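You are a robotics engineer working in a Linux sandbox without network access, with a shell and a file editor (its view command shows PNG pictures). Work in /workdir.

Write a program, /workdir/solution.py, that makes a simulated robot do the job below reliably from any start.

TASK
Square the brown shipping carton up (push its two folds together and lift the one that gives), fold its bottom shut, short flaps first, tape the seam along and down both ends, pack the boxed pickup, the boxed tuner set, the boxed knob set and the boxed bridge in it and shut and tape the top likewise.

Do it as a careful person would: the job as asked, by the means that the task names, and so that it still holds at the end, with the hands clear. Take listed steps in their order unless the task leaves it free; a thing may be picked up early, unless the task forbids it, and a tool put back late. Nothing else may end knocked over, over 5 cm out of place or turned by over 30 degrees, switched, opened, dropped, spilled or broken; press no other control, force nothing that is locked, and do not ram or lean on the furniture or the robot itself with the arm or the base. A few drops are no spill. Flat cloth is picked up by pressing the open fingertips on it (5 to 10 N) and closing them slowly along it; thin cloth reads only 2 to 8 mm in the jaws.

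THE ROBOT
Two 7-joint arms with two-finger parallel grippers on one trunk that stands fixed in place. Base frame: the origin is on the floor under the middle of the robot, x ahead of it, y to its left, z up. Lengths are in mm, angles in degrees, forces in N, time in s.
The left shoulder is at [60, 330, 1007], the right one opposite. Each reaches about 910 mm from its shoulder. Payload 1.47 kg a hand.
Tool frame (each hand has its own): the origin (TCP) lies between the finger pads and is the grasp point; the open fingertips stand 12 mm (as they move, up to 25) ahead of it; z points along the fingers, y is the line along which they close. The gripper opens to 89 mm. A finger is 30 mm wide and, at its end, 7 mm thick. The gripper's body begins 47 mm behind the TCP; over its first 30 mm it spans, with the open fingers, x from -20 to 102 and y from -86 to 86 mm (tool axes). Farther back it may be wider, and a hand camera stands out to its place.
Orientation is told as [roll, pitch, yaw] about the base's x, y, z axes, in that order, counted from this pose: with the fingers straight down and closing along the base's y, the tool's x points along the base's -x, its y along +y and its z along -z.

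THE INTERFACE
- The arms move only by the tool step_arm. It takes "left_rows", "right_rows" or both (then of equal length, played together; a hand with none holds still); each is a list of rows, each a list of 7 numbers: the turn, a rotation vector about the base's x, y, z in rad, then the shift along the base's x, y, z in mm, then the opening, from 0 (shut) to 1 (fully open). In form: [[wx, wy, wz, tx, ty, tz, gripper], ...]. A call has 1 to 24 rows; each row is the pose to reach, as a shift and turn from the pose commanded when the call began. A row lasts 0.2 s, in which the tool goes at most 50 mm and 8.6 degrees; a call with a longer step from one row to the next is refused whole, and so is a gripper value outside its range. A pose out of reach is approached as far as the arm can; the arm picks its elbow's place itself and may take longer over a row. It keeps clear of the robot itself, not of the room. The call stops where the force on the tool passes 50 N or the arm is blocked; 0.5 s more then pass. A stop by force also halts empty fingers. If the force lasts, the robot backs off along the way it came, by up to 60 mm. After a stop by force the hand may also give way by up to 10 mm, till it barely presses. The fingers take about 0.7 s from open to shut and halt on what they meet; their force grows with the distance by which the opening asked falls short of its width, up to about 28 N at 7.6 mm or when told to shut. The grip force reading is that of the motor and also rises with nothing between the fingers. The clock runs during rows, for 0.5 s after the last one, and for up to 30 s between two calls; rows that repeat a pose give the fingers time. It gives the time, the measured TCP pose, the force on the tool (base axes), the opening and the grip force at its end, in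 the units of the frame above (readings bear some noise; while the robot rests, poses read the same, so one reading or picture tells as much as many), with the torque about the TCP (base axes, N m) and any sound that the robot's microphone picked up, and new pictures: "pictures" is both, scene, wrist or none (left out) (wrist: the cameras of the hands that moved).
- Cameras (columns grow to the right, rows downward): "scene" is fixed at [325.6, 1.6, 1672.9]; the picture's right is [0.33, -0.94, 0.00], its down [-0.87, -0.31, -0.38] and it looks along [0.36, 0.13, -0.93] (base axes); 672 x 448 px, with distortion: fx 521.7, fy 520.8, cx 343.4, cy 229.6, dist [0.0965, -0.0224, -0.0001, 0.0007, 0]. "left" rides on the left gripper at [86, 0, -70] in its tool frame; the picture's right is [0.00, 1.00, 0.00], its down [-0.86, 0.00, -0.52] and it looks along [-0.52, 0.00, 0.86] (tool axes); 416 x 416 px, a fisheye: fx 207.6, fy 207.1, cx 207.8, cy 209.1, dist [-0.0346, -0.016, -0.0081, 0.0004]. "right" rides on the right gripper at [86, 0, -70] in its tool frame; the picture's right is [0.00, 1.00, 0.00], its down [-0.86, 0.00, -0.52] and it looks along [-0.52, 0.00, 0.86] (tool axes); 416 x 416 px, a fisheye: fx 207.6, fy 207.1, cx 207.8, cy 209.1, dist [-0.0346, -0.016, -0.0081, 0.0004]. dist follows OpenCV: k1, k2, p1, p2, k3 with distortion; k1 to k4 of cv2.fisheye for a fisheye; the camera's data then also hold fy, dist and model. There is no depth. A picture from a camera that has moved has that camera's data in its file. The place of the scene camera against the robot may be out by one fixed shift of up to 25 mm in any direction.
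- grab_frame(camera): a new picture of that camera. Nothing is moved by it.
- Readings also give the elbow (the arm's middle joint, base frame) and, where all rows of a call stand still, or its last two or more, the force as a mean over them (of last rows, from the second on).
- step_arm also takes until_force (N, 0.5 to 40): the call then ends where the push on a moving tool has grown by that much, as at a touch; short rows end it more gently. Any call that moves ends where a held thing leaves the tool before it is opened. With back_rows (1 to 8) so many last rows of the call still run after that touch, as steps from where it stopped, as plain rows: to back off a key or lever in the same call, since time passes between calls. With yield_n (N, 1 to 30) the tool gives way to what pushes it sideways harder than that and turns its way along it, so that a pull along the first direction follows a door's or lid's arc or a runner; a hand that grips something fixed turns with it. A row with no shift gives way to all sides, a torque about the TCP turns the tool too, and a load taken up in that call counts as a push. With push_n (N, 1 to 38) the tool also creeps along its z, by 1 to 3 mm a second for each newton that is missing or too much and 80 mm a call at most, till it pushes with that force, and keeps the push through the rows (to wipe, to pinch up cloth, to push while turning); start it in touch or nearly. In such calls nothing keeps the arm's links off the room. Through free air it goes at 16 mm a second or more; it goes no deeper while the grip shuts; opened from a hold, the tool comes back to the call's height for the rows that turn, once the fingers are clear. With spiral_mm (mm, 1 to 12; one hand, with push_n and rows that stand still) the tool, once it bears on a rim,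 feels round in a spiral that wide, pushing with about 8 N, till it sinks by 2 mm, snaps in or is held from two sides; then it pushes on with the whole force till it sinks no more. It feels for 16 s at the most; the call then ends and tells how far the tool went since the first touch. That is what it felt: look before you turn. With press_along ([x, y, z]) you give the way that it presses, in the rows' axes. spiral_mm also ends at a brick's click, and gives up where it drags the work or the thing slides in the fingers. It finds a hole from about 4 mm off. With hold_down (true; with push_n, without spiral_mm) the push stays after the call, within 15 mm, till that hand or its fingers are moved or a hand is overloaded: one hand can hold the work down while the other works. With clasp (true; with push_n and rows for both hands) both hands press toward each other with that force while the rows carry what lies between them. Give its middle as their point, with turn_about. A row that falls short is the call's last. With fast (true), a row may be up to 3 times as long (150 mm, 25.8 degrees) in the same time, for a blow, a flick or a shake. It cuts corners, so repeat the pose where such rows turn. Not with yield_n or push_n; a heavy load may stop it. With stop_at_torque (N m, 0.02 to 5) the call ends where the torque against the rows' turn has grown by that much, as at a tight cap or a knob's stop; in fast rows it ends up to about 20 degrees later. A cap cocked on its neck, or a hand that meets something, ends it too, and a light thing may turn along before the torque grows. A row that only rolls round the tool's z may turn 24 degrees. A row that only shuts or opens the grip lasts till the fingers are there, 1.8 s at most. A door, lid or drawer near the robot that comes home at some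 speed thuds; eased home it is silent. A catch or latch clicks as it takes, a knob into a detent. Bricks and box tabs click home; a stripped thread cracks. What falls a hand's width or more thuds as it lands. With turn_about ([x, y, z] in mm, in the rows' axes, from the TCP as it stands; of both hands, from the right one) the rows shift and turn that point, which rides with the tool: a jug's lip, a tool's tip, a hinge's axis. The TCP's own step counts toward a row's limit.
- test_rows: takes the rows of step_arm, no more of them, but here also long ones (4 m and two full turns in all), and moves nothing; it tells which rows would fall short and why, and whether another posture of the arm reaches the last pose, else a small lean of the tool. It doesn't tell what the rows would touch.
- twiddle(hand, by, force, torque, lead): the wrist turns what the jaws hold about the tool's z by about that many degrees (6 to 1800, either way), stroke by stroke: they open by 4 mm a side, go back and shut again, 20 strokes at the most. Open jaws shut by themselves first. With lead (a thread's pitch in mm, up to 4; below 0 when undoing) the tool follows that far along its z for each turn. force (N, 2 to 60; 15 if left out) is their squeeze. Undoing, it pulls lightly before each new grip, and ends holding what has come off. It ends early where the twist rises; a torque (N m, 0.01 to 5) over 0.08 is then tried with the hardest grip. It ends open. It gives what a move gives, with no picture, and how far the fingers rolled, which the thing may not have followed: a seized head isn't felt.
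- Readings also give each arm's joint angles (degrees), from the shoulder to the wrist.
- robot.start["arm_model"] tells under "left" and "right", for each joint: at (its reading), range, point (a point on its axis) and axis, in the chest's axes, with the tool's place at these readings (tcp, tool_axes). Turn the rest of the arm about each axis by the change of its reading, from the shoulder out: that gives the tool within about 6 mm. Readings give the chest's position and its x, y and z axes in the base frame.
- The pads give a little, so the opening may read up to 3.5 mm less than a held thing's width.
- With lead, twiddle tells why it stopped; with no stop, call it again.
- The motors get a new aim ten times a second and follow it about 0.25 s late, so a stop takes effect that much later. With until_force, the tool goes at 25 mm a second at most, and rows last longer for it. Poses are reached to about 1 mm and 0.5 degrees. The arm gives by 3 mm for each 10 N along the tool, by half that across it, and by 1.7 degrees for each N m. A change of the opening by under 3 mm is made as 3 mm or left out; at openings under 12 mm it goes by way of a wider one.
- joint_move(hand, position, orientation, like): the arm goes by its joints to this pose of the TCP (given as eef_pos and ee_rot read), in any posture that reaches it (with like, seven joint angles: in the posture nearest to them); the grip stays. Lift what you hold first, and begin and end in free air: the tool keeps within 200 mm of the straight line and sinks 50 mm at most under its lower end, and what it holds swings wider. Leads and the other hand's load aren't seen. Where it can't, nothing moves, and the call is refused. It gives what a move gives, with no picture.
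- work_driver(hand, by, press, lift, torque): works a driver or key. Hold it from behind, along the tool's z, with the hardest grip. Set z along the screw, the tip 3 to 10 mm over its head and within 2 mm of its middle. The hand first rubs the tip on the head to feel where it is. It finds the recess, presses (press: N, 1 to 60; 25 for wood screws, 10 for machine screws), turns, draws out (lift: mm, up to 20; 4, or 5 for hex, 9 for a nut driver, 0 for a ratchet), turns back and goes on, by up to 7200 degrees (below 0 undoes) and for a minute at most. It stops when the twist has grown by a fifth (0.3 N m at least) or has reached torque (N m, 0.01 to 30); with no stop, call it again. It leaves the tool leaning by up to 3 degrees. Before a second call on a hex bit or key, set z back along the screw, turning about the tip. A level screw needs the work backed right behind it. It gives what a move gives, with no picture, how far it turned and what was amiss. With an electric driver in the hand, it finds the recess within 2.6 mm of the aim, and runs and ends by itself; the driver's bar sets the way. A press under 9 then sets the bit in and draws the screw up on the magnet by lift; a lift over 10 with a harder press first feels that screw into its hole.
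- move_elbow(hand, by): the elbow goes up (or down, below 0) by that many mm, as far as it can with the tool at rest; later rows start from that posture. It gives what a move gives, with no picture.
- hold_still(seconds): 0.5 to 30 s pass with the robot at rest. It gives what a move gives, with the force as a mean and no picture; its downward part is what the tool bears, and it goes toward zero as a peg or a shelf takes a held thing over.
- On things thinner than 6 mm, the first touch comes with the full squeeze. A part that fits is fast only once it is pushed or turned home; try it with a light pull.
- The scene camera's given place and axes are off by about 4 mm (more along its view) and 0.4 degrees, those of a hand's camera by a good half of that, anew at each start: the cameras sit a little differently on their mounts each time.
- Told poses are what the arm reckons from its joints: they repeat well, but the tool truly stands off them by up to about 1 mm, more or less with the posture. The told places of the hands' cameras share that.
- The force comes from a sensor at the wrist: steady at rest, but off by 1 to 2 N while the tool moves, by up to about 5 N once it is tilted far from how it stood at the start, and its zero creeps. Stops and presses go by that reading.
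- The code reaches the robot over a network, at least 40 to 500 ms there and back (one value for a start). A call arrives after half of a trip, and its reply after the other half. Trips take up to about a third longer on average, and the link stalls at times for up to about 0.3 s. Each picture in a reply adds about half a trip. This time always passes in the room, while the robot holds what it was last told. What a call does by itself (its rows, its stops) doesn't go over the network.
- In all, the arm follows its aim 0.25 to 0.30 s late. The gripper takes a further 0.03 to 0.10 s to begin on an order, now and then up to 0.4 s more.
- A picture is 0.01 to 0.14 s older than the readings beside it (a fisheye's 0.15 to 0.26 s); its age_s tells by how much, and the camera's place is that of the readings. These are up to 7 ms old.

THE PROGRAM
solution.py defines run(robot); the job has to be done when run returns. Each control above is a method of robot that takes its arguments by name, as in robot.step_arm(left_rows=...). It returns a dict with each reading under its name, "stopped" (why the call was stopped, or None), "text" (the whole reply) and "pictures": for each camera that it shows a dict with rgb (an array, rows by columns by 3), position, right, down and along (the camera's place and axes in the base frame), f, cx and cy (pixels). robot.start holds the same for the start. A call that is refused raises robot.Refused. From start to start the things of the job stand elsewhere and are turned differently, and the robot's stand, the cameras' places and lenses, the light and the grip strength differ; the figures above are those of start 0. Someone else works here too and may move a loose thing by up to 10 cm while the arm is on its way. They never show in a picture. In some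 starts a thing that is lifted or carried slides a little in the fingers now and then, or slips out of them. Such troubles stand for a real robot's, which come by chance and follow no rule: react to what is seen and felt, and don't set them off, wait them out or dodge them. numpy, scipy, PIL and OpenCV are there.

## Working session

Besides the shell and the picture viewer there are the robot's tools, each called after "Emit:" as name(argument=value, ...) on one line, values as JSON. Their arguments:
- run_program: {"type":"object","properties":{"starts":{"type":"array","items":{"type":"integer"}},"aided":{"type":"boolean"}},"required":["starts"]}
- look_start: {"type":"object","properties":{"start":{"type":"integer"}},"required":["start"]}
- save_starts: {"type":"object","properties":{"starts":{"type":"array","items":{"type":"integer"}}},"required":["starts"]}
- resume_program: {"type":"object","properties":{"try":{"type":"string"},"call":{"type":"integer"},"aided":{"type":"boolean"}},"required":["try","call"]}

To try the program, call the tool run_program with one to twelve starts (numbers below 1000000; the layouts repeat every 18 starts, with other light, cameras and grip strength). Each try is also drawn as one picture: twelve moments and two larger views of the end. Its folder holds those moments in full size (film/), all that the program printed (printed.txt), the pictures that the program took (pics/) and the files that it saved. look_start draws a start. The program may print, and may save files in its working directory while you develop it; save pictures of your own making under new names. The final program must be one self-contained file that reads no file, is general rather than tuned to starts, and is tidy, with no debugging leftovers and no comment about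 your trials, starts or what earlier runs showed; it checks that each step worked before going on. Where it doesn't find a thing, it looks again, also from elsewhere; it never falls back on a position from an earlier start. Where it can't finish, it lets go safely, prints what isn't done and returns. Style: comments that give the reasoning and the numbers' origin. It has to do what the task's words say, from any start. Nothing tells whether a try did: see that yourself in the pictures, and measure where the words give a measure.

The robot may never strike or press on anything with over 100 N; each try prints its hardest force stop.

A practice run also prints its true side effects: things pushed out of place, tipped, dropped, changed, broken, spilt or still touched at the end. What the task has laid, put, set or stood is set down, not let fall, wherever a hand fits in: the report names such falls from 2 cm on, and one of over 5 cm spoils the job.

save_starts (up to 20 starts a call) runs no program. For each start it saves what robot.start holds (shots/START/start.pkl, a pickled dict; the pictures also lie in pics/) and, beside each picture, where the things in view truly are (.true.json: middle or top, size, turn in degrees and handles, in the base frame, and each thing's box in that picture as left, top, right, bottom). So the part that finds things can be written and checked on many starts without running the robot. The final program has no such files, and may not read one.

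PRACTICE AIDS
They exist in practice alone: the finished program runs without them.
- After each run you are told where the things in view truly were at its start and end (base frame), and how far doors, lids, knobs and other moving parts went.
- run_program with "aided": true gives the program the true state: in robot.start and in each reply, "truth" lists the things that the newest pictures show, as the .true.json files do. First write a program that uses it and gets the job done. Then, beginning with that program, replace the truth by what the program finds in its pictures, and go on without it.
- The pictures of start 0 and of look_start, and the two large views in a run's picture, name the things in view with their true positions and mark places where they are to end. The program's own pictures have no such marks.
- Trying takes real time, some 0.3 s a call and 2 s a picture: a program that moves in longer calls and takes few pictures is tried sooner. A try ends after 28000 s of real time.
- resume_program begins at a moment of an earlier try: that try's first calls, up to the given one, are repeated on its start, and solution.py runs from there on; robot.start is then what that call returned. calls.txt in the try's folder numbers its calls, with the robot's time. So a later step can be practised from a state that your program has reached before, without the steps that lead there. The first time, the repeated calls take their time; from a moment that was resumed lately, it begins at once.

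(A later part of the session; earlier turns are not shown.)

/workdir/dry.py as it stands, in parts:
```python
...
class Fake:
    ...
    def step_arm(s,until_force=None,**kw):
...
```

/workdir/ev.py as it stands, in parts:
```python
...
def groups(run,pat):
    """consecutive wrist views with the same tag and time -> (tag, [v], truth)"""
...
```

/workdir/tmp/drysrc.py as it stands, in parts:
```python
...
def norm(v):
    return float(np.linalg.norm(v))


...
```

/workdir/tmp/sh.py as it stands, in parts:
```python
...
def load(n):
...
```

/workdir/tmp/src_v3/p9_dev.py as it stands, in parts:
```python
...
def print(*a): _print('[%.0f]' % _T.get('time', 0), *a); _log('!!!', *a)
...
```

Emit:
run_program(starts=[464,453,466,456,461,462], aided=true)

```text
start 464: the program ran to its end; ended at 687 s after 359 calls; force stops 0; side effects: none; picture: runs/080_start464/film.png
truly, at the start (base frame, mm): boxed pickup middle [705.0, 253.0, 758.0], turned -5.0 degrees; brown shipping carton inside top [484.0, 194.0, 818.0], turned -114.0 degrees; boxed tuner set middle [712.0, -35.0, 757.0], turned -177.0 degrees; boxed knob set middle [775.0, 82.0, 755.0], turned -47.0 degrees; boxed bridge middle [749.0, -136.0, 754.0], turned 140.0 degrees; brown shipping carton left bottom flap middle [459.0, 238.0, 748.0], turned to 0.0 degrees (shut 90.0, open 0.0); brown shipping carton front bottom flap middle [444.0, 212.0, 742.0], turned to 0.0 degrees (shut 90.0, open 0.0); brown shipping carton left wall middle [537.0, 204.0, 748.0], turned to 2.0 degrees (shut 90.0, open 0.0); brown shipping carton back bottom flap middle [384.0, 74.0, 751.0], turned to 0.0 degrees (shut 90.0, open 0.0); brown shipping carton right bottom flap middle [375.0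, 45.0, 744.0], turned to -0.0 degrees (shut 90.0, open 0.0); brown shipping carton back wall middle [465.0, 39.0, 751.0], turned to 178.0 degrees (shut 90.0, open 0.0); brown shipping carton left top flap middle [615.0, 170.0, 748.0], turned to 0.0 degrees (shut 90.0, open 0.0); brown shipping carton front top flap middle [606.0, 141.0, 742.0], turned to 0.0 degrees (shut 90.0, open 0.0); brown shipping carton right wall middle [453.0, 11.0, 744.0], turned to 2.0 degrees (shut 90.0, open 0.0)
truly, at the end (base frame, mm): brown shipping carton middle [455.0, 174.0, 792.0], turned -5.0 degrees; brown shipping carton right top flap middle [519.0, 90.0, 839.0], turned to 90.0 degrees (shut 90.0, open 0.0); brown shipping carton back top flap middle [449.0, 58.0, 843.0], turned to 90.3 degrees (shut 90.0, open 0.0); brown shipping carton right wall middle [557.0, 87.0, 792.0], turned to 88.2 degrees (shut 90.0, open 0.0); brown shipping carton left top flap middle [382.0, 104.0, 839.0], turned to 90.0 degrees (shut 90.0, open 0.0); brown shipping carton left wall middle [344.0, 107.0, 792.0], turned to 88.2 degrees (shut 90.0, open 0.0); brown shipping carton front top flap middle [452.0, 136.0, 843.0], turned to 90.3 degrees (shut 90.0, open 0.0); brown shipping carton back wall middle [446.0, 20.0, 792.0], turned to 91.8 degrees (shut 90.0, open 0.0); red tape gun middle [488.0, -222.0, 769.0], turned 5.0 degrees; carton leaflet middle [948.0, 98.0, 873.0], turned -94.0 degrees
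truly, parts that move: brown shipping carton left bottom flap turns from 90 (shut) to 0 (open) degrees: 0 at the start, 0 to 122.5 on the way, 89.7 at the end; brown shipping carton front bottom flap turns from 90 (shut) to 0 (open) degrees: 0 at the start, -1 to 90.3 on the way, 90 at the end; brown shipping carton left wall turns from 90 (shut) to 0 (open) degrees: 2 at the start, 2 to 135 on the way, 88.2 at the end; brown shipping carton back bottom flap turns from 90 (shut) to 0 (open) degrees: 0 at the start, -0.8 to 90.3 on the way, 90 at the end; brown shipping carton right bottom flap turns from 90 (shut) to 0 (open) degrees: -0 at the start, -0 to 122.2 on the way, 89.9 at the end; brown shipping carton back wall turns from 90 (shut) to 0 (open) degrees: 178 at the start, 45 to 178 on the way, 91.8 at the end; brown shipping carton left top flap turns from 90 (shut) to 0 (open) degrees: 0 at the start, -0.1 to 109.7 on the way, 90 at the end; brown shipping carton front top flap turns from 90 (shut) to 0 (open) degrees: 0 at the start, -1.1 to 90.3 on the way, 90.3 at the end

start 453: the program ran to its end; ended at 647 s after 332 calls; force stops 0; side effects: none; picture: runs/080_start453/film.png
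truly, at the start (base frame, mm): brown shipping carton middle [409.0, 157.0, 742.0], turned -102.0 degrees; boxed pickup middle [625.0, 246.0, 758.0], turned -153.0 degrees; brown shipping carton inside top [365.0, 166.0, 818.0], turned -102.0 degrees; boxed tuner set middle [688.0, 113.0, 757.0], turned 88.0 degrees; boxed knob set middle [555.0, -67.0, 755.0], turned 111.0 degrees; boxed bridge middle [694.0, -188.0, 754.0], turned -118.0 degrees; wound copper coil middle [505.0, 450.0, 746.0], turned -90.0 degrees; flat ceramic magnet middle [555.0, 450.0, 743.0], turned -90.0 degrees; brown shipping carton left top flap middle [498.0, 169.0, 748.0], turned to 0.0 degrees (shut 90.0, open 0.0); brown shipping carton left wall middle [415.0, 187.0, 748.0], turned to 2.0 degrees (shut 90.0, open 0.0); brown shipping carton back wall middle [379.0, 11.0, 751.0], turned to 178.0 degrees (shut 90.0, open 0.0); brown shipping carton front top flap middle [496.0, 139.0, 742.0], turned to 0.0 degrees (shut 90.0, open 0.0); brown shipping carton back top flap middle [466.0, -8.0, 751.0], turned to 0.0 degrees (shut 90.0, open 0.0); steel pole piece middle [743.0, 402.0, 756.0], turned -90.0 degrees; brown shipping carton back bottom flap middle [292.0, 29.0, 751.0], turned to 0.0 degrees (shut 90.0, open 0.0); brown shipping carton left bottom flap middle [332.0, 204.0, 748.0], turned to 0.0 degrees (shut 90.0, open 0.0)
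truly, at the end (base frame, mm): brown shipping carton middle [407.0, 184.0, 792.0], turned 0.0 degrees; brown shipping carton right top flap middle [479.0, 106.0, 839.0], turned to 90.0 degrees (shut 90.0, open 0.0); brown shipping carton back top flap middle [413.0, 68.0, 843.0], turned to 90.3 degrees (shut 90.0, open 0.0); brown shipping carton right wall middle [517.0, 108.0, 792.0], turned to 87.7 degrees (shut 90.0, open 0.0); brown shipping carton left top flap middle [341.0, 108.0, 839.0], turned to 90.0 degrees (shut 90.0, open 0.0); brown shipping carton left wall middle [303.0, 106.0, 792.0], turned to 87.7 degrees (shut 90.0, open 0.0); brown shipping carton front top flap middle [407.0, 146.0, 843.0], turned to 90.3 degrees (shut 90.0, open 0.0); brown shipping carton back wall middle [413.0, 30.0, 792.0], turned to 92.3 degrees (shut 90.0, open 0.0); carton leaflet middle [853.0, 94.0, 873.0], turned -90.0 degrees; red tape gun middle [393.0, -258.0, 769.0], turned -4.0 degrees
truly, parts that move: brown shipping carton left top flap turns from 90 (shut) to 0 (open) degrees: 0 at the start, 0 to 110.4 on the way, 90 at the end; brown shipping carton left wall turns from 90 (shut) to 0 (open) degrees: 2 at the start, 2 to 135 on the way, 87.7 at the end; brown shipping carton back wall turns from 90 (shut) to 0 (open) degrees: 178 at the start, 45 to 178 on the way, 92.3 at the end; brown shipping carton front top flap turns from 90 (shut) to 0 (open) degrees: 0 at the start, 0 to 90.3 on the way, 90.3 at the end; brown shipping carton back top flap turns from 90 (shut) to 0 (open) degrees: 0 at the start, -1.5 to 90.3 on the way, 90.3 at the end; brown shipping carton back bottom flap turns from 90 (shut) to 0 (open) degrees: 0 at the start, -1 to 90.3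 on the way, 90 at the end; brown shipping carton left bottom flap turns from 90 (shut) to 0 (open) degrees: 0 at the start, 0 to 124.2 on the way, 89.7 at the end; brown shipping carton front bottom flap turns from 90 (shut) to 0 (open) degrees: 0 at the start, -2.2 to 90.3 on the way, 90 at the end

start 466: the program ran to its end; ended at 807 s after 419 calls; force stops 0; side effects: none; picture: runs/080_start466/film.png
truly, at the start (base frame, mm): boxed pickup middle [678.0, 92.0, 758.0], turned -100.0 degrees; brown shipping carton inside top [590.0, -99.0, 818.0], turned -94.0 degrees; boxed tuner set middle [801.0, -31.0, 757.0], turned -91.0 degrees; boxed knob set middle [812.0, -165.0, 755.0], turned -103.0 degrees; boxed bridge middle [777.0, -304.0, 754.0], turned -92.0 degrees; brown shipping carton back bottom flap middle [535.0, -246.0, 751.0], turned to 0.0 degrees (shut 90.0, open 0.0); brown shipping carton back wall middle [624.0, -252.0, 751.0], turned to 178.0 degrees (shut 90.0, open 0.0); brown shipping carton front bottom flap middle [546.0, -96.0, 742.0], turned to 0.0 degrees (shut 90.0, open 0.0); brown shipping carton left bottom flap middle [552.0, -67.0, 748.0], turned to 0.0 degrees (shut 90.0, open 0.0); brown shipping carton back top flap middle [713.0, -258.0, 751.0], turned to 0.0 degrees (shut 90.0, open 0.0); brown shipping carton left wall middle [636.0, -72.0, 748.0], turned to 2.0 degrees (shut 90.0, open 0.0); red tape gun middle [662.0, -428.0, 769.0], turned -1.0 degrees; brown shipping carton front top flap middle [723.0, -109.0, 742.0], turned to 0.0 degrees (shut 90.0, open 0.0); brown shipping carton left top flap middle [721.0, -78.0, 748.0], turned to 0.0 degrees (shut 90.0, open 0.0); wound copper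 coil middle [705.0, 300.0, 746.0], turned -90.0 degrees
truly, at the end (base frame, mm): brown shipping carton middle [565.0, 23.0, 792.0], turned -7.0 degrees; brown shipping carton right top flap middle [625.0, -63.0, 839.0], turned to 89.8 degrees (shut 90.0, open 0.0); brown shipping carton back top flap middle [554.0, -92.0, 843.0], turned to 90.1 degrees (shut 90.0, open 0.0); brown shipping carton right wall middle [663.0, -67.0, 792.0], turned to 88.4 degrees (shut 90.0, open 0.0); brown shipping carton left top flap middle [489.0, -44.0, 839.0], turned to 89.8 degrees (shut 90.0, open 0.0); brown shipping carton left wall middle [451.0, -40.0, 792.0], turned to 88.4 degrees (shut 90.0, open 0.0); brown shipping carton front top flap middle [560.0, -15.0, 843.0], turned to 90.1 degrees (shut 90.0, open 0.0); brown shipping carton back wall middle [550.0, -130.0, 792.0], turned to 91.6 degrees (shut 90.0, open 0.0); carton leaflet middle [957.0, -85.0, 873.0], turned -89.0 degrees; red tape gun middle [663.0, -431.0, 769.0], turned 2.0 degrees
truly, parts that move: brown shipping carton back bottom flap turns from 90 (shut) to 0 (open) degrees: 0 at the start, -1.4 to 90.3 on the way, 90 at the end; brown shipping carton back wall turns from 90 (shut) to 0 (open) degrees: 178 at the start, 45 to 178 on the way, 91.6 at the end; brown shipping carton front bottom flap turns from 90 (shut) to 0 (open) degrees: 0 at the start, -1.5 to 90.3 on the way, 90 at the end; brown shipping carton left bottom flap turns from 90 (shut) to 0 (open) degrees: 0 at the start, 0 to 122 on the way, 89.7 at the end; brown shipping carton back top flap turns from 90 (shut) to 0 (open) degrees: 0 at the start, -1.5 to 90.1 on the way, 90.1 at the end; brown shipping carton left wall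 turns from 90 (shut) to 0 (open) degrees: 2 at the start, 2 to 135 on the way, 88.4 at the end; brown shipping carton front top flap turns from 90 (shut) to 0 (open) degrees: 0 at the start, -1.5 to 90.1 on the way, 90.1 at the end; brown shipping carton left top flap turns from 90 (shut) to 0 (open) degrees: 0 at the start, 0 to 108.2 on the way, 89.8 at the end
[466] Trying to pack the knob set: the right hand does not feel the surface where it was seen.

start 456: the program ran to its end; ended at 700 s after 391 calls; force stops 0; side effects: none; picture: runs/080_start456/film.png
truly, at the start (base frame, mm): boxed pickup middle [739.0, 90.0, 758.0], turned -115.0 degrees; brown shipping carton inside top [494.0, -46.0, 818.0], turned -94.0 degrees; boxed tuner set middle [725.0, -37.0, 757.0], turned 146.0 degrees; boxed knob set middle [533.0, 135.0, 755.0], turned 20.0 degrees; boxed bridge middle [752.0, -172.0, 754.0], turned 93.0 degrees; brown shipping carton back bottom flap middle [439.0, -192.0, 751.0], turned to 0.0 degrees (shut 90.0, open 0.0); brown shipping carton back wall middle [527.0, -199.0, 751.0], turned to 178.0 degrees (shut 90.0, open 0.0); red tape gun middle [518.0, -377.0, 769.0], turned 5.0 degrees; brown shipping carton back top flap middle [616.0, -206.0, 751.0], turned to 0.0 degrees (shut 90.0, open 0.0); brown shipping carton front bottom flap middle [450.0, -43.0, 742.0], turned to 0.0 degrees (shut 90.0, open 0.0); brown shipping carton left bottom flap middle [456.0, -13.0, 748.0], turned to 0.0 degrees (shut 90.0, open 0.0); brown shipping carton left wall middle [541.0, -19.0, 748.0], turned to 2.0 degrees (shut 90.0, open 0.0); brown shipping carton front top flap middle [627.0, -56.0, 742.0], turned to 0.0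 degrees (shut 90.0, open 0.0); brown shipping carton left top flap middle [626.0, -26.0, 748.0], turned to 0.0 degrees (shut 90.0, open 0.0); wound copper coil middle [605.0, 350.0, 746.0], turned -90.0 degrees; flat ceramic magnet middle [655.0, 350.0, 743.0], turned -90.0 degrees
truly, at the end (base frame, mm): brown shipping carton middle [495.0, 62.0, 792.0], turned -14.0 degrees; brown shipping carton right top flap middle [546.0, -30.0, 839.0], turned to 90.0 degrees (shut 90.0, open 0.0); brown shipping carton back top flap middle [473.0, -51.0, 843.0], turned to 90.3 degrees (shut 90.0, open 0.0); brown shipping carton right wall middle [584.0, -38.0, 792.0], turned to 87.8 degrees (shut 90.0, open 0.0); brown shipping carton left top flap middle [413.0, 5.0, 839.0], turned to 90.0 degrees (shut 90.0, open 0.0); brown shipping carton left wall middle [376.0, 12.0, 792.0], turned to 87.8 degrees (shut 90.0, open 0.0); brown shipping carton front top flap middle [486.0, 25.0, 843.0], turned to 90.3 degrees (shut 90.0, open 0.0); brown shipping carton back wall middle [464.0, -88.0, 792.0], turned to 92.2 degrees (shut 90.0, open 0.0); red tape gun middle [517.0, -377.0, 769.0], turned 5.0 degrees; carton leaflet middle [935.0, -130.0, 873.0], turned -85.0 degrees
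truly, parts that move: brown shipping carton back bottom flap turns from 90 (shut) to 0 (open) degrees: 0 at the start, -0.2 to 90.3 on the way, 90 at the end; brown shipping carton back wall turns from 90 (shut) to 0 (open) degrees: 178 at the start, 45 to 178 on the way, 92.2 at the end; brown shipping carton back top flap turns from 90 (shut) to 0 (open) degrees: 0 at the start, -1.1 to 90.3 on the way, 90.3 at the end; brown shipping carton front bottom flap turns from 90 (shut) to 0 (open) degrees: 0 at the start, -0.3 to 90.3 on the way, 90 at the end; brown shipping carton left bottom flap turns from 90 (shut) to 0 (open) degrees: 0 at the start, 0 to 127.4 on the way, 89.7 at the end; brown shipping carton left wall turns from 90 (shut) to 0 (open) degrees: 2 at the start, 2 to 135 on the way, 87.8 at the end; brown shipping carton front top flap turns from 90 (shut) to 0 (open) degrees: 0 at the start, 0 to 90.3 on the way, 90.3 at the end; brown shipping carton left top flap turns from 90 (shut) to 0 (open) degrees: 0 at the start, 0 to 110.4 on the way, 90 at the end
[423] Trying to pack the knob set: the knob set left the left hand.

start 461: the program ran to its end; ended at 757 s after 386 calls; force stops 0; side effects: none; picture: runs/080_start461/film.png
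truly, at the start (base frame, mm): boxed pickup middle [640.0, 157.0, 758.0], turned 39.0 degrees; brown shipping carton inside top [508.0, -37.0, 818.0], turned -83.0 degrees; boxed tuner set middle [772.0, 50.0, 757.0], turned 0.0 degrees; boxed knob set middle [758.0, -42.0, 755.0], turned 152.0 degrees; boxed bridge middle [770.0, -293.0, 754.0], turned 107.0 degrees; brown shipping carton left bottom flap middle [464.0, -12.0, 748.0], turned to 0.0 degrees (shut 90.0, open 0.0); brown shipping carton left wall middle [548.0, -1.0, 748.0], turned to 2.0 degrees (shut 90.0, open 0.0); brown shipping carton front bottom flap middle [464.0, -43.0, 742.0], turned to 0.0 degrees (shut 90.0, open 0.0); brown shipping carton left top flap middle [632.0, 10.0, 748.0], turned to 0.0 degrees (shut 90.0, open 0.0); brown shipping carton back bottom flap middle [484.0, -191.0, 751.0], turned to 0.0 degrees (shut 90.0, open 0.0); brown shipping carton front top flap middle [640.0, -20.0, 742.0], turned to 0.0 degrees (shut 90.0, open 0.0); red tape gun middle [556.0, -345.0, 769.0], turned -8.0 degrees; brown shipping carton back wall middle [572.0, -180.0, 751.0], turned to 178.0 degrees (shut 90.0, open 0.0); wound copper coil middle [655.0, 350.0, 746.0], turned -90.0 degrees; flat ceramic magnet middle [705.0, 350.0, 743.0], turned -90.0 degrees; brown shipping carton back top flap middle [660.0, -168.0, 751.0], turned to 0.0 degrees (shut 90.0, open 0.0)
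truly, at the end (base frame, mm): brown shipping carton middle [520.0, 55.0, 792.0], turned -13.0 degrees; brown shipping carton right top flap middle [571.0, -38.0, 839.0], turned to 90.0 degrees (shut 90.0, open 0.0); brown shipping carton back top flap middle [499.0, -59.0, 843.0], turned to 90.3 degrees (shut 90.0, open 0.0); brown shipping carton left top flap middle [438.0, -4.0, 839.0], turned to 90.0 degrees (shut 90.0, open 0.0); brown shipping carton right wall middle [609.0, -45.0, 792.0], turned to 87.6 degrees (shut 90.0, open 0.0); brown shipping carton left wall middle [401.0, 4.0, 792.0], turned to 87.6 degrees (shut 90.0, open 0.0); brown shipping carton front top flap middle [511.0, 17.0, 843.0], turned to 90.3 degrees (shut 90.0, open 0.0); brown shipping carton back wall middle [490.0, -96.0, 792.0], turned to 92.4 degrees (shut 90.0, open 0.0); red tape gun middle [556.0, -345.0, 769.0], turned -8.0 degrees; carton leaflet middle [967.0, -101.0, 873.0], turned -82.0 degrees
truly, parts that move: brown shipping carton left bottom flap turns from 90 (shut) to 0 (open) degrees: 0 at the start, 0 to 123.8 on the way, 89.7 at the end; brown shipping carton left wall turns from 90 (shut) to 0 (open) degrees: 2 at the start, 2 to 135 on the way, 87.6 at the end; brown shipping carton front bottom flap turns from 90 (shut) to 0 (open) degrees: 0 at the start, -1.9 to 90.3 on the way, 90 at the end; brown shipping carton left top flap turns from 90 (shut) to 0 (open) degrees: 0 at the start, 0 to 109.9 on the way, 90 at the end; brown shipping carton back bottom flap turns from 90 (shut) to 0 (open) degrees: 0 at the start, -1.4 to 90.3 on the way, 90 at the end; brown shipping carton front top flap turns from 90 (shut) to 0 (open) degrees: 0 at the start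, -1.4 to 90.3 on the way, 90.3 at the end; brown shipping carton back wall turns from 90 (shut) to 0 (open) degrees: 178 at the start, 45 to 178 on the way, 92.4 at the end; brown shipping carton back top flap turns from 90 (shut) to 0 (open) degrees: 0 at the start, -1.4 to 90.3 on the way, 90.3 at the end
[374] Trying to pack the tuner set: the tuner set is no longer where it was.

start 462: the program ran to its end; ended at 824 s after 423 calls; force stops 0; side effects: none; picture: runs/080_start462/film.png
truly, at the start (base frame, mm): brown shipping carton middle [514.0, 2.0, 742.0], turned -91.0 degrees; boxed pickup middle [462.0, 179.0, 758.0], turned -64.0 degrees; brown shipping carton inside top [469.0, 3.0, 818.0], turned -91.0 degrees; boxed tuner set middle [742.0, 54.0, 757.0], turned -7.0 degrees; boxed knob set middle [764.0, 165.0, 755.0], turned -137.0 degrees; boxed bridge middle [778.0, -106.0, 754.0], turned 68.0 degrees; wound copper coil middle [605.0, 350.0, 746.0], turned -90.0 degrees; brown shipping carton back top flap middle [600.0, -149.0, 751.0], turned to 0.0 degrees (shut 90.0, open 0.0); red tape gun middle [599.0, -379.0, 769.0], turned 1.0 degrees; flat ceramic magnet middle [655.0, 350.0, 743.0], turned -90.0 degrees; brown shipping carton back wall middle [511.0, -148.0, 751.0], turned to 178.0 degrees (shut 90.0, open 0.0); brass baseplate middle [620.0, 480.0, 749.0], turned -90.0 degrees; brown shipping carton back bottom flap middle [422.0, -146.0, 751.0], turned to 0.0 degrees (shut 90.0, open 0.0); steel pole piece middle [811.0, 302.0, 756.0], turned -90.0 degrees; steel pole piece middle [811.0, 334.0, 756.0], turned -90.0 degrees; steel pole piece middle [811.0, 366.0, 756.0], turned -90.0 degrees
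truly, at the end (base frame, mm): brown shipping carton middle [511.0, 53.0, 792.0], turned -13.0 degrees; brown shipping carton left top flap middle [429.0, -6.0, 839.0], turned to 89.8 degrees (shut 90.0, open 0.0); brown shipping carton left wall middle [392.0, 2.0, 792.0], turned to 88.0 degrees (shut 90.0, open 0.0); red tape gun middle [601.0, -380.0, 769.0], turned 1.0 degrees; brown shipping carton front top flap middle [502.0, 16.0, 843.0], turned to 90.2 degrees (shut 90.0, open 0.0); brown shipping carton back top flap middle [489.0, -61.0, 843.0], turned to 90.0 degrees (shut 90.0, open 0.0); brown shipping carton back wall middle [481.0, -98.0, 792.0], turned to 92.0 degrees (shut 90.0, open 0.0); brown shipping carton right top flap middle [562.0, -39.0, 839.0], turned to 89.8 degrees (shut 90.0, open 0.0); brown shipping carton right wall middle [600.0, -47.0, 792.0], turned to 88.0 degrees (shut 90.0, open 0.0)
truly, parts that move: brown shipping carton back top flap turns from 90 (shut) to 0 (open) degrees: 0 at the start, -0.7 to 90.1 on the way, 90 at the end; brown shipping carton back wall turns from 90 (shut) to 0 (open) degrees: 178 at the start, 45 to 178 on the way, 92 at the end; brown shipping carton back bottom flap turns from 90 (shut) to 0 (open) degrees: 0 at the start, -1.3 to 90.3 on the way, 90 at the end; brown shipping carton front top flap turns from 90 (shut) to 0 (open) degrees: 0 at the start, 0 to 90.2 on the way, 90.2 at the end; brown shipping carton left wall turns from 90 (shut) to 0 (open) degrees: 2 at the start, 2 to 135 on the way, 88 at the end; brown shipping carton left top flap turns from 90 (shut) to 0 (open) degrees: 0 at the start, 0 to 110.4 on the way, 89.8 at the end; brown shipping carton left bottom flap turns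 from 90 (shut) to 0 (open) degrees: 0 at the start, 0 to 122.4 on the way, 89.7 at the end; brown shipping carton front bottom flap turns from 90 (shut) to 0 (open) degrees: 0 at the start, -1.7 to 90.3 on the way, 90 at the end
[503] Trying to pack the bridge: the bridge is no longer where it was.
[545] Trying to pack the bridge: the bridge left the right hand.
[754] Trying to tape the top: the right hand fell short of its pose.
[754] Letting go: the right hand fell short of its pose.
```

```bash
cd /workdir && grep -c move_elbow runs/080_*/calls.txt; grep -h move_elbow runs/080_start464/calls.txt | cut -c1-160; cat mv.sh; ./mv.sh 080_start462 735 775 q 230
```

```text
runs/080_start453/calls.txt:6
runs/080_start456/calls.txt:4
runs/080_start461/calls.txt:2
runs/080_start462/calls.txt:3
runs/080_start464/calls.txt:7
runs/080_start466/calls.txt:3
26 46.4 s move_elbow
39 74.3 s move_elbow
40 75.7 s move_elbow
42 80.0 s move_elbow
43 81.1 s move_elbow
145 270.6 s move_elbow
153 288.3 s move_elbow
#!/bin/bash
# mv.sh run t0 t1 [q]
awk -v a=$2 -v b=$3 '$1>=a && $1<=b' /workdir/runs/$1/moves.txt | if [ -z "$4" ]; then sed -E 's/ q [-0-9 ]+/ /g'; else cat; fi | cut -c1-${5:-190}
737.3 tape:1642 |r 246 37 974 F 0.2 -0.1 -3.7 w22/28 q 24 -29 30 174 153 68 -28 rip 
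738.5 tape:1647 |r 253 35 974 F -5.3 0.8 -3.2 w22/28 q 22 -28 29 174 150 69 -28 rip 
739.5 tape:1648 |l 553 -15 871 F -1.4 1.5 12.6 w54/3 q 28 27 -2 101 40 52 77  
741.1 tape:1647 |r 253 35 953 F -5.0 0.7 -3.3 w22/28 q 20 -21 30 174 150 73 -33 rip 
742.7 tape:1647 |r 253 36 933 F -5.0 0.6 -3.3 w22/28 q 18 -13 30 173 150 77 -39 rip 
744.5 tape:1651 |r 286 27 957 F -3.9 0.4 -4.0 w22/28 q 16 -17 25 170 141 74 -20 snap 
745.9 lift_off:1562 |r 270 31 958 F 0.1 0.0 -3.6 w22/28 q 19 -20 27 172 146 73 -21  
749.5 lift_off:1569 |r 396 -159 953 F 0.1 -0.6 -3.6 w22/28 q -3 -1 -11 157 89 90 -21  
750.9 tape:1657 |l 563 37 952 F 1.1 -0.5 -0.9 w53/0 q 24 19 -5 99 36 63 79  
753.7 put_back:1551 |r 544 -410 942 F 0.8 -0.2 -3.9 w22/28 q -26 47 -16 86 69 124 -12  
759.9 put_back:1553 |r 560 -399 776 F -1.7 -1.3 6.5 w22/28 q 30 30 -38 120 28 39 -29  
762.1 release:1538 |r 559 -399 776 F -0.2 0.2 0.0 w48/0 q 29 30 -38 120 28 40 -29  
763.1 _check_reached:379 |r 559 -399 776 F -0.1 0.3 0.1 w48/0 q 29 30 -38 120 28 40 -29  
764.7 let_go:1836 |l 566 49 974 F 1.1 -0.7 -0.5 w53/0 q 23 18 -6 97 35 66 80 |r 558 -398 795 F -0.5 -0.1 -0.2 w48/0 q 31 27 -40 120 25 42 -27  
765.7 _check_reached:379 |l 566 49 974 F 1.1 -0.6 -0.5 w53/0 q 23 18 -6 97 35 66 80 |r 558 -398 795 F -0.5 -0.2 0.0 w49/0 q 31 27 -40 120 25 42 -27  
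767.3 let_go:1836 |l 569 61 996 F 1.4 -0.4 -0.7 w53/0 q 22 17 -6 95 34 70 80 |r 559 -397 820 F -0.7 0.3 0.2 w49/0 q 32 24 -42 119 22 45 -24  
769.7 rise:1847 |r 558 -398 959 F -0.1 0.0 0.0 w48/0 q 37 10 -47 110 8 64 -15  
773.1 go:1853 |l 520 200 1061 F 0.3 -0.4 -0.3 w89/0 q 26 -0 -10 102 -0 78 106 |r 520 -200 1060 F -0.2 -0.1 0.7 w88/0 q 51 -0 -36 102 -0 78 106  
```

```bash
cd /workdir && cat src/p9_dev.py | head -70; cat tmp/t110.py | head -30
```

```text
# ---- dev only: logs against the truth
import json, sys, time as _time
CN = 'brown shipping carton'
_T = {}
def _log(*a): open('dev.txt', 'a').write(' '.join(map(str, a)) + '\n')
def _who():
    f = sys._getframe(2); names = []
    while f:
        if isinstance(f.f_locals.get('self'), Job) and f.f_code.co_name not in ('attempt', 'achieve', '<genexpr>', '<listcomp>', '<setcomp>'): names.append(f.f_code.co_name)
        f = f.f_back
    return '.'.join(names[::-1])
def _picture(self, hand):
    o = self.robot.grab_frame(camera=hand); self.arms.now = {**self.arms.now, **o}; c = o['pictures'][hand]
    tr = o.get('truth') or []
    if isinstance(tr, dict): tr = tr.get('things', [])
    for t in tr: _T[t['name']] = t
    open('views.jsonl', 'a').write(json.dumps(dict(tag=_who(), cam=hand, position=list(map(float, c['position'])), truth=tr,
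        now={k: v for k, v in self.arms.now.items() if k.startswith(('left_', 'right_', 'time'))})) + '\n')
    _T['time'] = self.arms.now['time']
    return c
Eyes.picture = _picture
def _err(a, b, period=360):
    d = (a.c - b.c) @ b.R; return '%+.1f %+.1f %+.1f' % (d[0], d[1], wrap(a.yaw - b.yaw, period))
def _angles():
    return ' '.join(f"{n[22:].replace(' flap','').replace('bottom','B').replace('top','T').replace(' wall','W').replace(' ','')}={t['now']:.0f}"
                    for n, t in sorted(_T.items()) if n.startswith(CN) and 'now' in t and abs(t['now']) >= 1.5 and 'back wall' not in n and 'right wall' not in n)
def _true(kind, r, a):
    T = _T
    if kind == 'find_flat':
        t = T[CN + ' back wall']; v = -unit(t['axis']); c = np.array(t['centre']) + 75 * np.cross(Z, v); t = Place(c[0], c[1], 740, bearing(v))
    if kind == 'find_gun':
        t = T['red tape gun']; t = Place(*(np.array(t['centre']) + turn(Z, t['yaw']) @ (-42, -17, 0))[:2], 769, t['yaw'])
    if kind == 'find_box':
        t = T['boxed ' + a[2]]; t = Place(*t['centre'], t['yaw'])
    if kind == 'find_carton':
        q = T[CN]; yaw = wrap(q['yaw'], 180); P = Place(0, 0, 0, yaw); ins = np.array(T[CN + ' inside']['top']); rc = np.array(q['centre'])
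        c = rc + 76.5 * np.sign((ins - rc) @ P.u) * P.u; t = Place(c[0], c[1], rc[2], yaw)
        return (f"err {_err(r[0], t)}" if r else f'true {t}') + f" z{rc[2]:.0f} tilt{q['tilt']} {_angles()}"
    return f'err {_err(r, t)}' if r else f'true {t}'
_best = best_of; _scores = []
def best_of(fits, least):
    fits = list(fits); _scores[:] = sorted((round(float(s), 2) for _, s in fits), reverse=True)[:3]
    if sys._getframe(1).f_code.co_name == 'packed':
        b = max(fits, key=lambda f: f[1])[0]; t = _T.get('boxed ' + b.name)
        _log('   packed', b.name, _scores, t and (_err(b, Place(*t['centre'], t['yaw']), 180), t['centre'][2], t['tilt']))
    return _best(fits, least)
def _wrap(kind):
    f = globals()[kind]
    def g(*a, **k):
        t0 = _time.process_time(); r = f(*a, **k)
        try: tr = _true(kind, r, a)
        except Exception as e: tr = ''
        shown = (r[0], list(r[1].values())[::2]) if kind == 'find_carton' and r else r
        _log(f"{_T.get('time', 0):.0f} {_who()} {kind[5:] if kind[:4] == 'find' else kind}", a[2] if kind == 'find_box' else a[3] if kind == 'flap_angle' else '', shown, _scores if kind[:4] == 'find' else '', tr, 't%.1f' % (_time.process_time() - t0))
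        return r
    globals()[kind] = g
for _k in ('find_flat', 'find_gun', 'find_box', 'find_carton', 'flap_angle', 'tape_shows'): _wrap(_k)
_seat = Eyes.gun_seat
def _gun_seat(self, last):
    s = _seat(self, last); tr = ''
    if 'red tape gun' in _T:
        t = _T['red tape gun']; p, R = self.arms.pose('right')[:2]
        C = R.T @ (np.array(t['centre']) - p); H = R.T @ (np.array(t['handles'][0]) - p)
        d = math.degrees(math.atan2((C - H)[2], (C - H)[0])); Rg = turn(Y, -d); pg = C - Rg @ (42, C[1], 0)
        tr = f'true {pg.round(1)} {d:.1f} y{C[1]:.1f} roller err ' + (str((s.p + s.R @ ROLLER - pg - Rg @ ROLLER).round(1)) if s else '')
    _log(f"{_T['time']:.0f}   seat", s and s.p.round(1), _scores[:1], tr)
    return s
Eyes.gun_seat = _gun_seat
# the wrist's bend seen in all dev logs: where does it go under 12 degrees or flip
import glob,re,collections
W=collections.defaultdict(list)
n=0
for f in sorted(glob.glob('runs/0[5-7]*/moves.txt')):
    run=f.split('/')[1]; n+=1
    worst={}
    for l in open(f):
        w=l.split()[1].split(':')[0]
        for m in re.finditer(r'\|([lr]) .*? q ((?:-?\d+ ?){7})',l):
            q=list(map(int,m.group(2).split()))
            k=(w,m.group(1))
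            if q[5]<worst.get(k,(12,))[0]: worst[k]=(q[5],q[2],q[4])
    for k,v in worst.items(): W[k].append((run[:3]+'/'+run[9:],)+v)
print(n,'runs')
for k,v in sorted(W.items()): print(k,len(v),'neg',sum(x[1]<0 for x in v),sorted(v,key=lambda x:x[1])[:8])
```

```bash
cd /workdir && for r in runs/080_*; do echo $r; grep -B1 "release:" $r/moves.txt | grep -v "^--" | awk 'NR%3!=0' | cut -c1-110; done; ./py - <<'E'
import pickle
s=pickle.load(open('shots/12/start.pkl','rb'))
for j in s['arm_model']['right']['joints'] if 'joints' in s['arm_model']['right'] else []: print(j)
E
```

```text
runs/080_start453
229.1 put_back:1553 |r 349 -274 772 F 0.3 -0.2 -2.0 w22/28 q 22 -7 -12 163 -2 25 15  
230.5 release:1538 |r 349 -273 772 F 0.0 0.0 0.3 w49/0 q 22 -6 -11 163 -2 25 16  
618.7 put_back:1553 |r 349 -273 773 F -0.1 -0.3 -2.9 w22/28 q 16 -7 -6 164 -2 24 16  
619.8 release:1538 |r 349 -272 772 F -0.8 -0.1 0.1 w49/0 q 16 -7 -6 163 -1 25 15  
runs/080_start456
237.0 put_back:1553 |r 478 -398 771 F 1.1 -0.4 0.1 w22/26 q 37 19 -44 137 25 32 -33  
239.5 release:1538 |r 476 -398 771 F 0.2 -0.1 0.1 w49/0 q 37 18 -45 138 25 31 -33  
685.8 put_back:1553 |r 476 -399 771 F 0.4 0.3 -1.9 w22/27 q 27 16 -35 138 18 31 -29  
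687.0 release:1538 |r 476 -399 769 F 0.3 -0.1 0.1 w49/0 q 27 16 -35 138 18 31 -29  
runs/080_start461
260.2 put_back:1553 |r 511 -354 771 F 0.0 0.3 -0.5 w22/28 q 32 20 -34 132 21 33 -11  
261.4 release:1538 |r 512 -354 770 F -0.1 0.1 0.1 w49/0 q 32 21 -34 132 21 33 -10  
739.5 put_back:1553 |r 509 -356 771 F -0.3 0.3 -2.4 w22/28 q 22 17 -24 134 14 29 -5  
740.7 release:1538 |r 509 -356 770 F 0.3 0.4 0.4 w49/0 q 21 18 -24 134 14 30 -6  
runs/080_start462
261.6 put_back:1553 |r 557 -398 772 F 0.5 -0.7 -1.2 w22/27 q 41 37 -51 118 41 45 -37  
263.4 release:1538 |r 557 -398 772 F -0.2 0.2 0.3 w49/0 q 41 37 -51 118 41 45 -37  
759.9 put_back:1553 |r 560 -399 776 F -1.7 -1.3 6.5 w22/28 q 30 30 -38 120 28 39 -29  
762.1 release:1538 |r 559 -399 776 F -0.2 0.2 0.0 w48/0 q 29 30 -38 120 28 40 -29  
817.6 release:1538 |r 558 -399 770 F -0.1 -0.2 0.0 w49/0 q -17 24 10 121 -7 35 -4  
819.7 release:1539 |r 559 -398 891 F -0.1 -0.3 -0.2 w49/0 q -18 11 11 116 -3 52 -7  
runs/080_start464
248.1 put_back:1553 |r 446 -243 772 F -1.5 -1.0 0.6 w22/28 q 47 10 -33 145 12 27 -1  
249.4 release:1538 |r 446 -243 771 F -0.5 -0.5 0.5 w49/0 q 47 11 -33 144 12 28 -1  
671.9 put_back:1553 |r 446 -243 773 F -0.6 -0.2 -2.8 w22/29 q 23 8 -10 144 3 27 6  
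673.2 release:1538 |r 445 -243 772 F -0.9 -0.3 0.0 w49/0 q 23 9 -10 144 3 28 6  
runs/080_start466
262.1 put_back:1553 |r 617 -450 772 F 0.7 -0.4 -2.4 w22/28 q 5 35 -19 105 16 42 -25  
263.3 release:1538 |r 617 -449 772 F 0.6 0.2 0.3 w49/0 q 5 35 -19 105 16 42 -25  
788.8 put_back:1553 |r 617 -450 770 F 1.0 0.3 -2.8 w22/28 q 6 34 -20 107 20 38 -28  
790.1 release:1538 |r 617 -450 770 F 0.7 -0.1 -0.4 w49/0 q 6 34 -20 107 20 38 -28  
```

View /workdir/runs/080_start462/film.png

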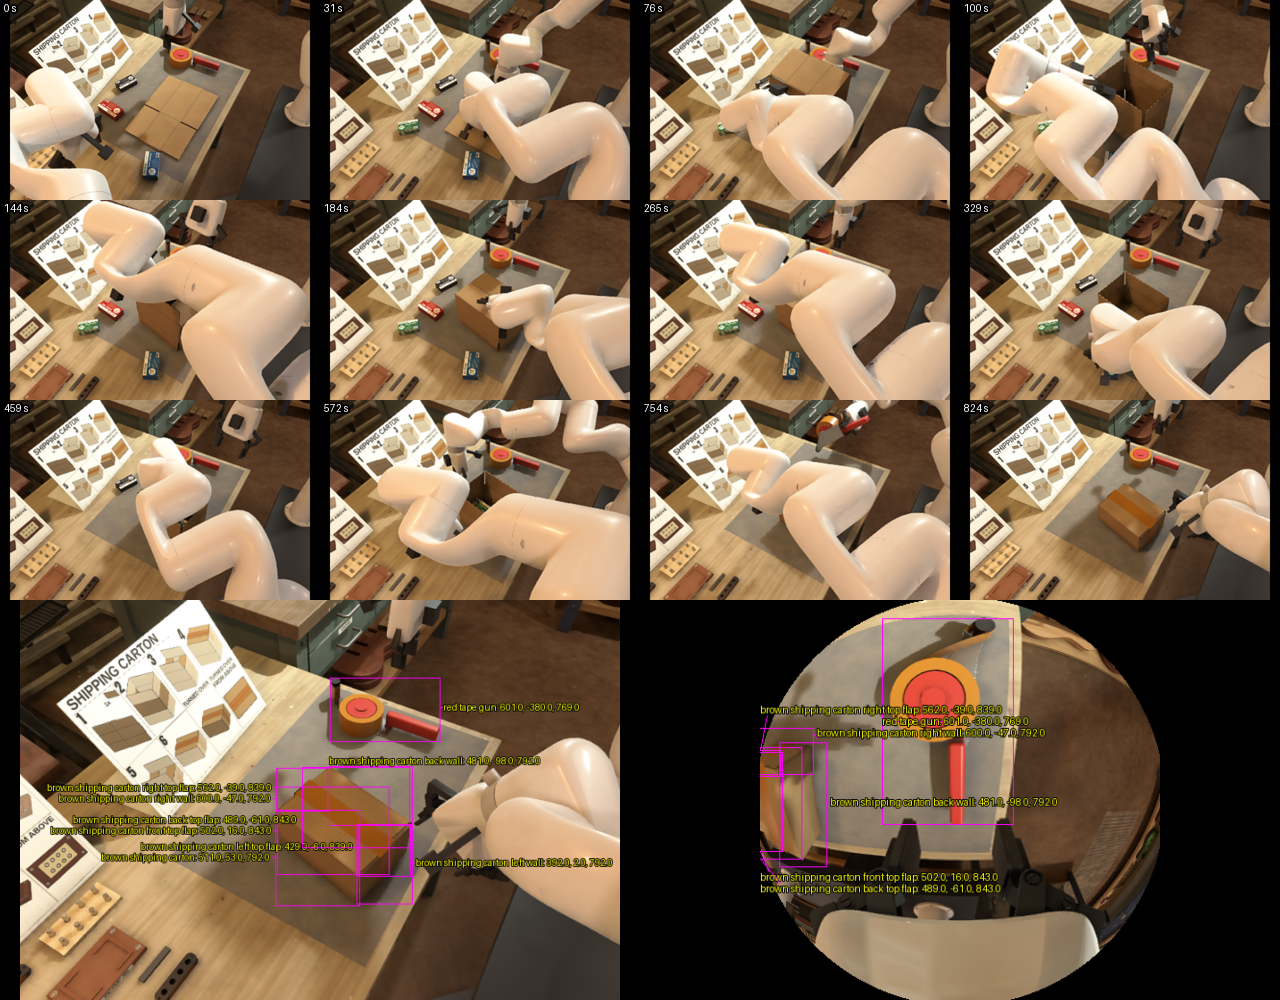

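```bash
cd /workdir && cat > tmp/t130.py <<'E'
import glob,re,collections,numpy as np
C=collections.Counter(); bad=[]
for f in sorted(glob.glob('runs/0[6-8]*/moves.txt')):
    for l in open(f):
        if ' go:' not in l: continue
        for m in re.finditer(r'\|([lr]) (-?\d+) (-?\d+) (-?\d+) F',l):
            p=np.array(list(map(int,m.groups()[1:]))); s=1 if m.group(1)=='l' else -1
            for v in ((520,200),(600,150),(560,420),(430,300)):
                d=np.linalg.norm(p-(v[0],s*v[1],1060))
                if d<9:
                    C[round(d)]+=1
                    if d>2.3: bad.append((f.split('/')[1],l.split()[0],m.group(1),p-(v[0],s*v[1],1060)))
print(sorted(C.items())); print(bad[:20])
E
./py tmp/t130.py; grep -n "75[0-9]\.\|76[0-9]\." runs/080_start462/calls.txt | cut -c1-120; sed -n 70,90p src/p9_dev.py
```

```text
[(0, 19), (1, 13), (2, 2)]
[('080_start462', '509.6', 'r', array([-1,  1, -2]))]
383:383 750.9 s step_arm
384:384 753.7 s step_arm
385:385 753.9 s grab_frame
386:386 759.9 s step_arm
387:387 762.1 s step_arm
388:388 763.1 s step_arm
389:389 764.7 s step_arm
390:390 765.7 s step_arm
391:391 767.3 s step_arm
392:392 769.7 s step_arm
Eyes.gun_seat = _gun_seat
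_send = Arms._send
def _logged(self, rows, until):
    try:
        return _send(self, rows, until)
    finally:
        f = sys._getframe(1)
        while f.f_code.co_name in ('move', 'both', 'grip', 'through', '_restore', '<lambda>', 'press'): f = f.f_back
        o = self.now; j = lambda v, n=0: ' '.join(f'{x:.{n}f}' for x in v)
        s = f"{o['time']:.1f} {f.f_code.co_name}:{f.f_lineno}"
        for h in rows[0]: s += f" |{h[0]} {j(o[h + '_eef_pos'])} F {j(o[h + '_ft_force'], 1)} w{o[h + '_grip_width']:.0f}/{o[h + '_grip_force']:.0f} q {j(o[h + '_joint angles'])}"
        open('moves.txt', 'a').write(s + ' ' + str(o.get('heard') or '') + ' ' + (o['stopped'] or '')[:75] + '\n')
Arms._send = _logged
_print = print
def print(*a): _print('[%.0f]' % _T.get('time', 0), *a); _log('!!!', *a)
_achieve = Job.achieve
def _ach(self, what, how, check):
    _log('==', what, self.arms.now['time'])
    _achieve(self, what, how, check)
Job.achieve = _ach
```

```bash
cd /workdir && cat > solution.py <<'E'
def run(robot):
    def show(tag, o):
        print(tag, o['right_eef_pos'], o['right_ee_rot'], o['right_ft_force'], o['right_ft_torque'], o['stopped'], '|', o['text'].split('\n')[0][:200], [l for l in o['text'].split('\n') if ':' not in l[:24]])
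    show('start', robot.start)
    show('still', robot.step_arm(right_rows=[[0,0,0,0,0,0,0]]*3))
    show('open', robot.step_arm(right_rows=[[0,0,0,0,0,0,0.55]]))
    show('still', robot.step_arm(right_rows=[[0,0,0,0,0,0,0.55]]*3))
    show('up', robot.step_arm(right_rows=[[0,0,0,0,0,25,0.55]]))
    show('down', robot.step_arm(right_rows=[[0,0,0,0,0,-k*5,0.55] for k in range(1,6)]))
E
```

```text
(no output)
```

Emit:
resume_program(try="080_start462", call=386, aided=true)

```text
start 462: the program ran to its end; ended at 768 s after 5 calls; force stops 0; side effects: none; picture: runs/081_start462/film.png
truly, at the start (base frame, mm): brown shipping carton middle [514.0, 2.0, 742.0], turned -91.0 degrees; boxed pickup middle [462.0, 179.0, 758.0], turned -64.0 degrees; brown shipping carton inside top [469.0, 3.0, 818.0], turned -91.0 degrees; boxed tuner set middle [742.0, 54.0, 757.0], turned -7.0 degrees; boxed knob set middle [764.0, 165.0, 755.0], turned -137.0 degrees; boxed bridge middle [778.0, -106.0, 754.0], turned 68.0 degrees; wound copper coil middle [605.0, 350.0, 746.0], turned -90.0 degrees; brown shipping carton back top flap middle [600.0, -149.0, 751.0], turned to 0.0 degrees (shut 90.0, open 0.0); red tape gun middle [599.0, -379.0, 769.0], turned 1.0 degrees; flat ceramic magnet middle [655.0, 350.0, 743.0], turned -90.0 degrees; brown shipping carton back wall middle [511.0, -148.0, 751.0], turned to 178.0 degrees (shut 90.0, open 0.0); brass baseplate middle [620.0, 480.0, 749.0], turned -90.0 degrees; brown shipping carton back bottom flap middle [422.0, -146.0, 751.0], turned to 0.0 degrees (shut 90.0, open 0.0); steel pole piece middle [811.0, 302.0, 756.0], turned -90.0 degrees; steel pole piece middle [811.0, 334.0, 756.0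], turned -90.0 degrees; steel pole piece middle [811.0, 366.0, 756.0], turned -90.0 degrees
truly, at the end (base frame, mm): brown shipping carton middle [511.0, 53.0, 792.0], turned -13.0 degrees; boxed pickup middle [443.0, -14.0, 765.0], turned -178.0 degrees; brown shipping carton inside top [493.0, -22.0, 748.0], turned -13.0 degrees; boxed tuner set middle [548.0, -35.0, 764.0], turned 168.0 degrees; boxed knob set middle [556.0, -36.0, 796.0], turned 168.0 degrees; boxed bridge middle [440.0, -9.0, 797.0], turned 168.0 degrees; brown shipping carton front top flap middle [502.0, 16.0, 843.0], turned to 90.2 degrees (shut 90.0, open 0.0); brown shipping carton back top flap middle [489.0, -61.0, 843.0], turned to 90.0 degrees (shut 90.0, open 0.0); red tape gun middle [696.0, -379.0, 769.0], turned 1.0 degrees; brown shipping carton left top flap middle [429.0, -6.0, 839.0], turned to 89.8 degrees (shut 90.0, open 0.0); brown shipping carton front bottom flap middle [502.0, 16.0, 742.0], turned to 90.0 degrees (shut 90.0, open 0.0); brown shipping carton back wall middle [481.0, -98.0, 792.0], turned to 92.0 degrees (shut 90.0, open 0.0); brown shipping carton left wall middle [392.0, 2.0, 792.0], turned to 88.0 degrees (shut 90.0, open 0.0); brown shipping carton back bottom flap middle [489.0, -61.0, 742.0], turned to 90.0 degrees (shut 90.0, open 0.0); brown shipping carton left bottom flap middle [429.0, -6.0, 745.0], turned to 89.7 degrees (shut 90.0, open 0.0); wound copper coil middle [605.0, 350.0, 746.0], turned -90.0 degrees
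truly, parts that move: brown shipping carton back top flap turns from 90 (shut) to 0 (open) degrees: 0 at the start, -0.7 to 90.1 on the way, 90 at the end; brown shipping carton back wall turns from 90 (shut) to 0 (open) degrees: 178 at the start, 45 to 178 on the way, 92 at the end; brown shipping carton back bottom flap turns from 90 (shut) to 0 (open) degrees: 0 at the start, -1.3 to 90.3 on the way, 90 at the end; brown shipping carton front top flap turns from 90 (shut) to 0 (open) degrees: 0 at the start, 0 to 90.2 on the way, 90.2 at the end; brown shipping carton left wall turns from 90 (shut) to 0 (open) degrees: 2 at the start, 2 to 135 on the way, 88 at the end; brown shipping carton left top flap turns from 90 (shut) to 0 (open) degrees: 0 at the start, 0 to 110.4 on the way, 89.8 at the end; brown shipping carton left bottom flap turns from 90 (shut) to 0 (open) degrees: 0 at the start, 0 to 122.4 on the way, 89.7 at the end; brown shipping carton front bottom flap turns from 90 (shut) to 0 (open) degrees: 0 at the start, -1.7 to 90.3 on the way, 90 at the end
start [559.6, -399.2, 775.4] [0.4, 0.6, -178.7] [-1.7, -1.3, 6.5] [0.07, -0.42, -0.04] None | time: 759.9 ["right joints allow a turn about the tool's z of: [230.0, -200.0]"]
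still [559.6, -399.2, 775.3] [0.3, 0.6, -178.7] [-1.8, -0.6, 6.4] [-0.06, -0.45, -0.01] None | time: 761.2 ["right joints allow a turn about the tool's z of: [230.0, -200.0]"]
open [558.7, -399.3, 776.0] [0.5, 0.4, -178.7] [-0.3, -0.3, 0.1] [0.05, -0.06, -0.02] None | time: 763.5 ["right joints allow a turn about the tool's z of: [230.0, -200.0]"]
still [558.7, -399.4, 776.0] [0.5, 0.4, -178.7] [-0.2, -0.3, 0.1] [0.04, -0.04, -0.02] None | time: 764.9 ["right joints allow a turn about the tool's z of: [230.0, -200.0]"]
up [557.8, -397.2, 795.0] [0.3, -0.3, -178.7] [-0.4, 0.0, 0.1] [-0.02, -0.06, -0.02] None | time: 765.9 ["right joints allow a turn about the tool's z of: [220.0, -170.0]"]
down [558.7, -398.2, 769.9] [0.3, -0.3, -178.8] [-0.2, -0.2, 0.3] [0.03, -0.03, -0.02] None | time: 767.7 ["right joints allow a turn about the tool's z of: [230.0, -200.0]"]
```

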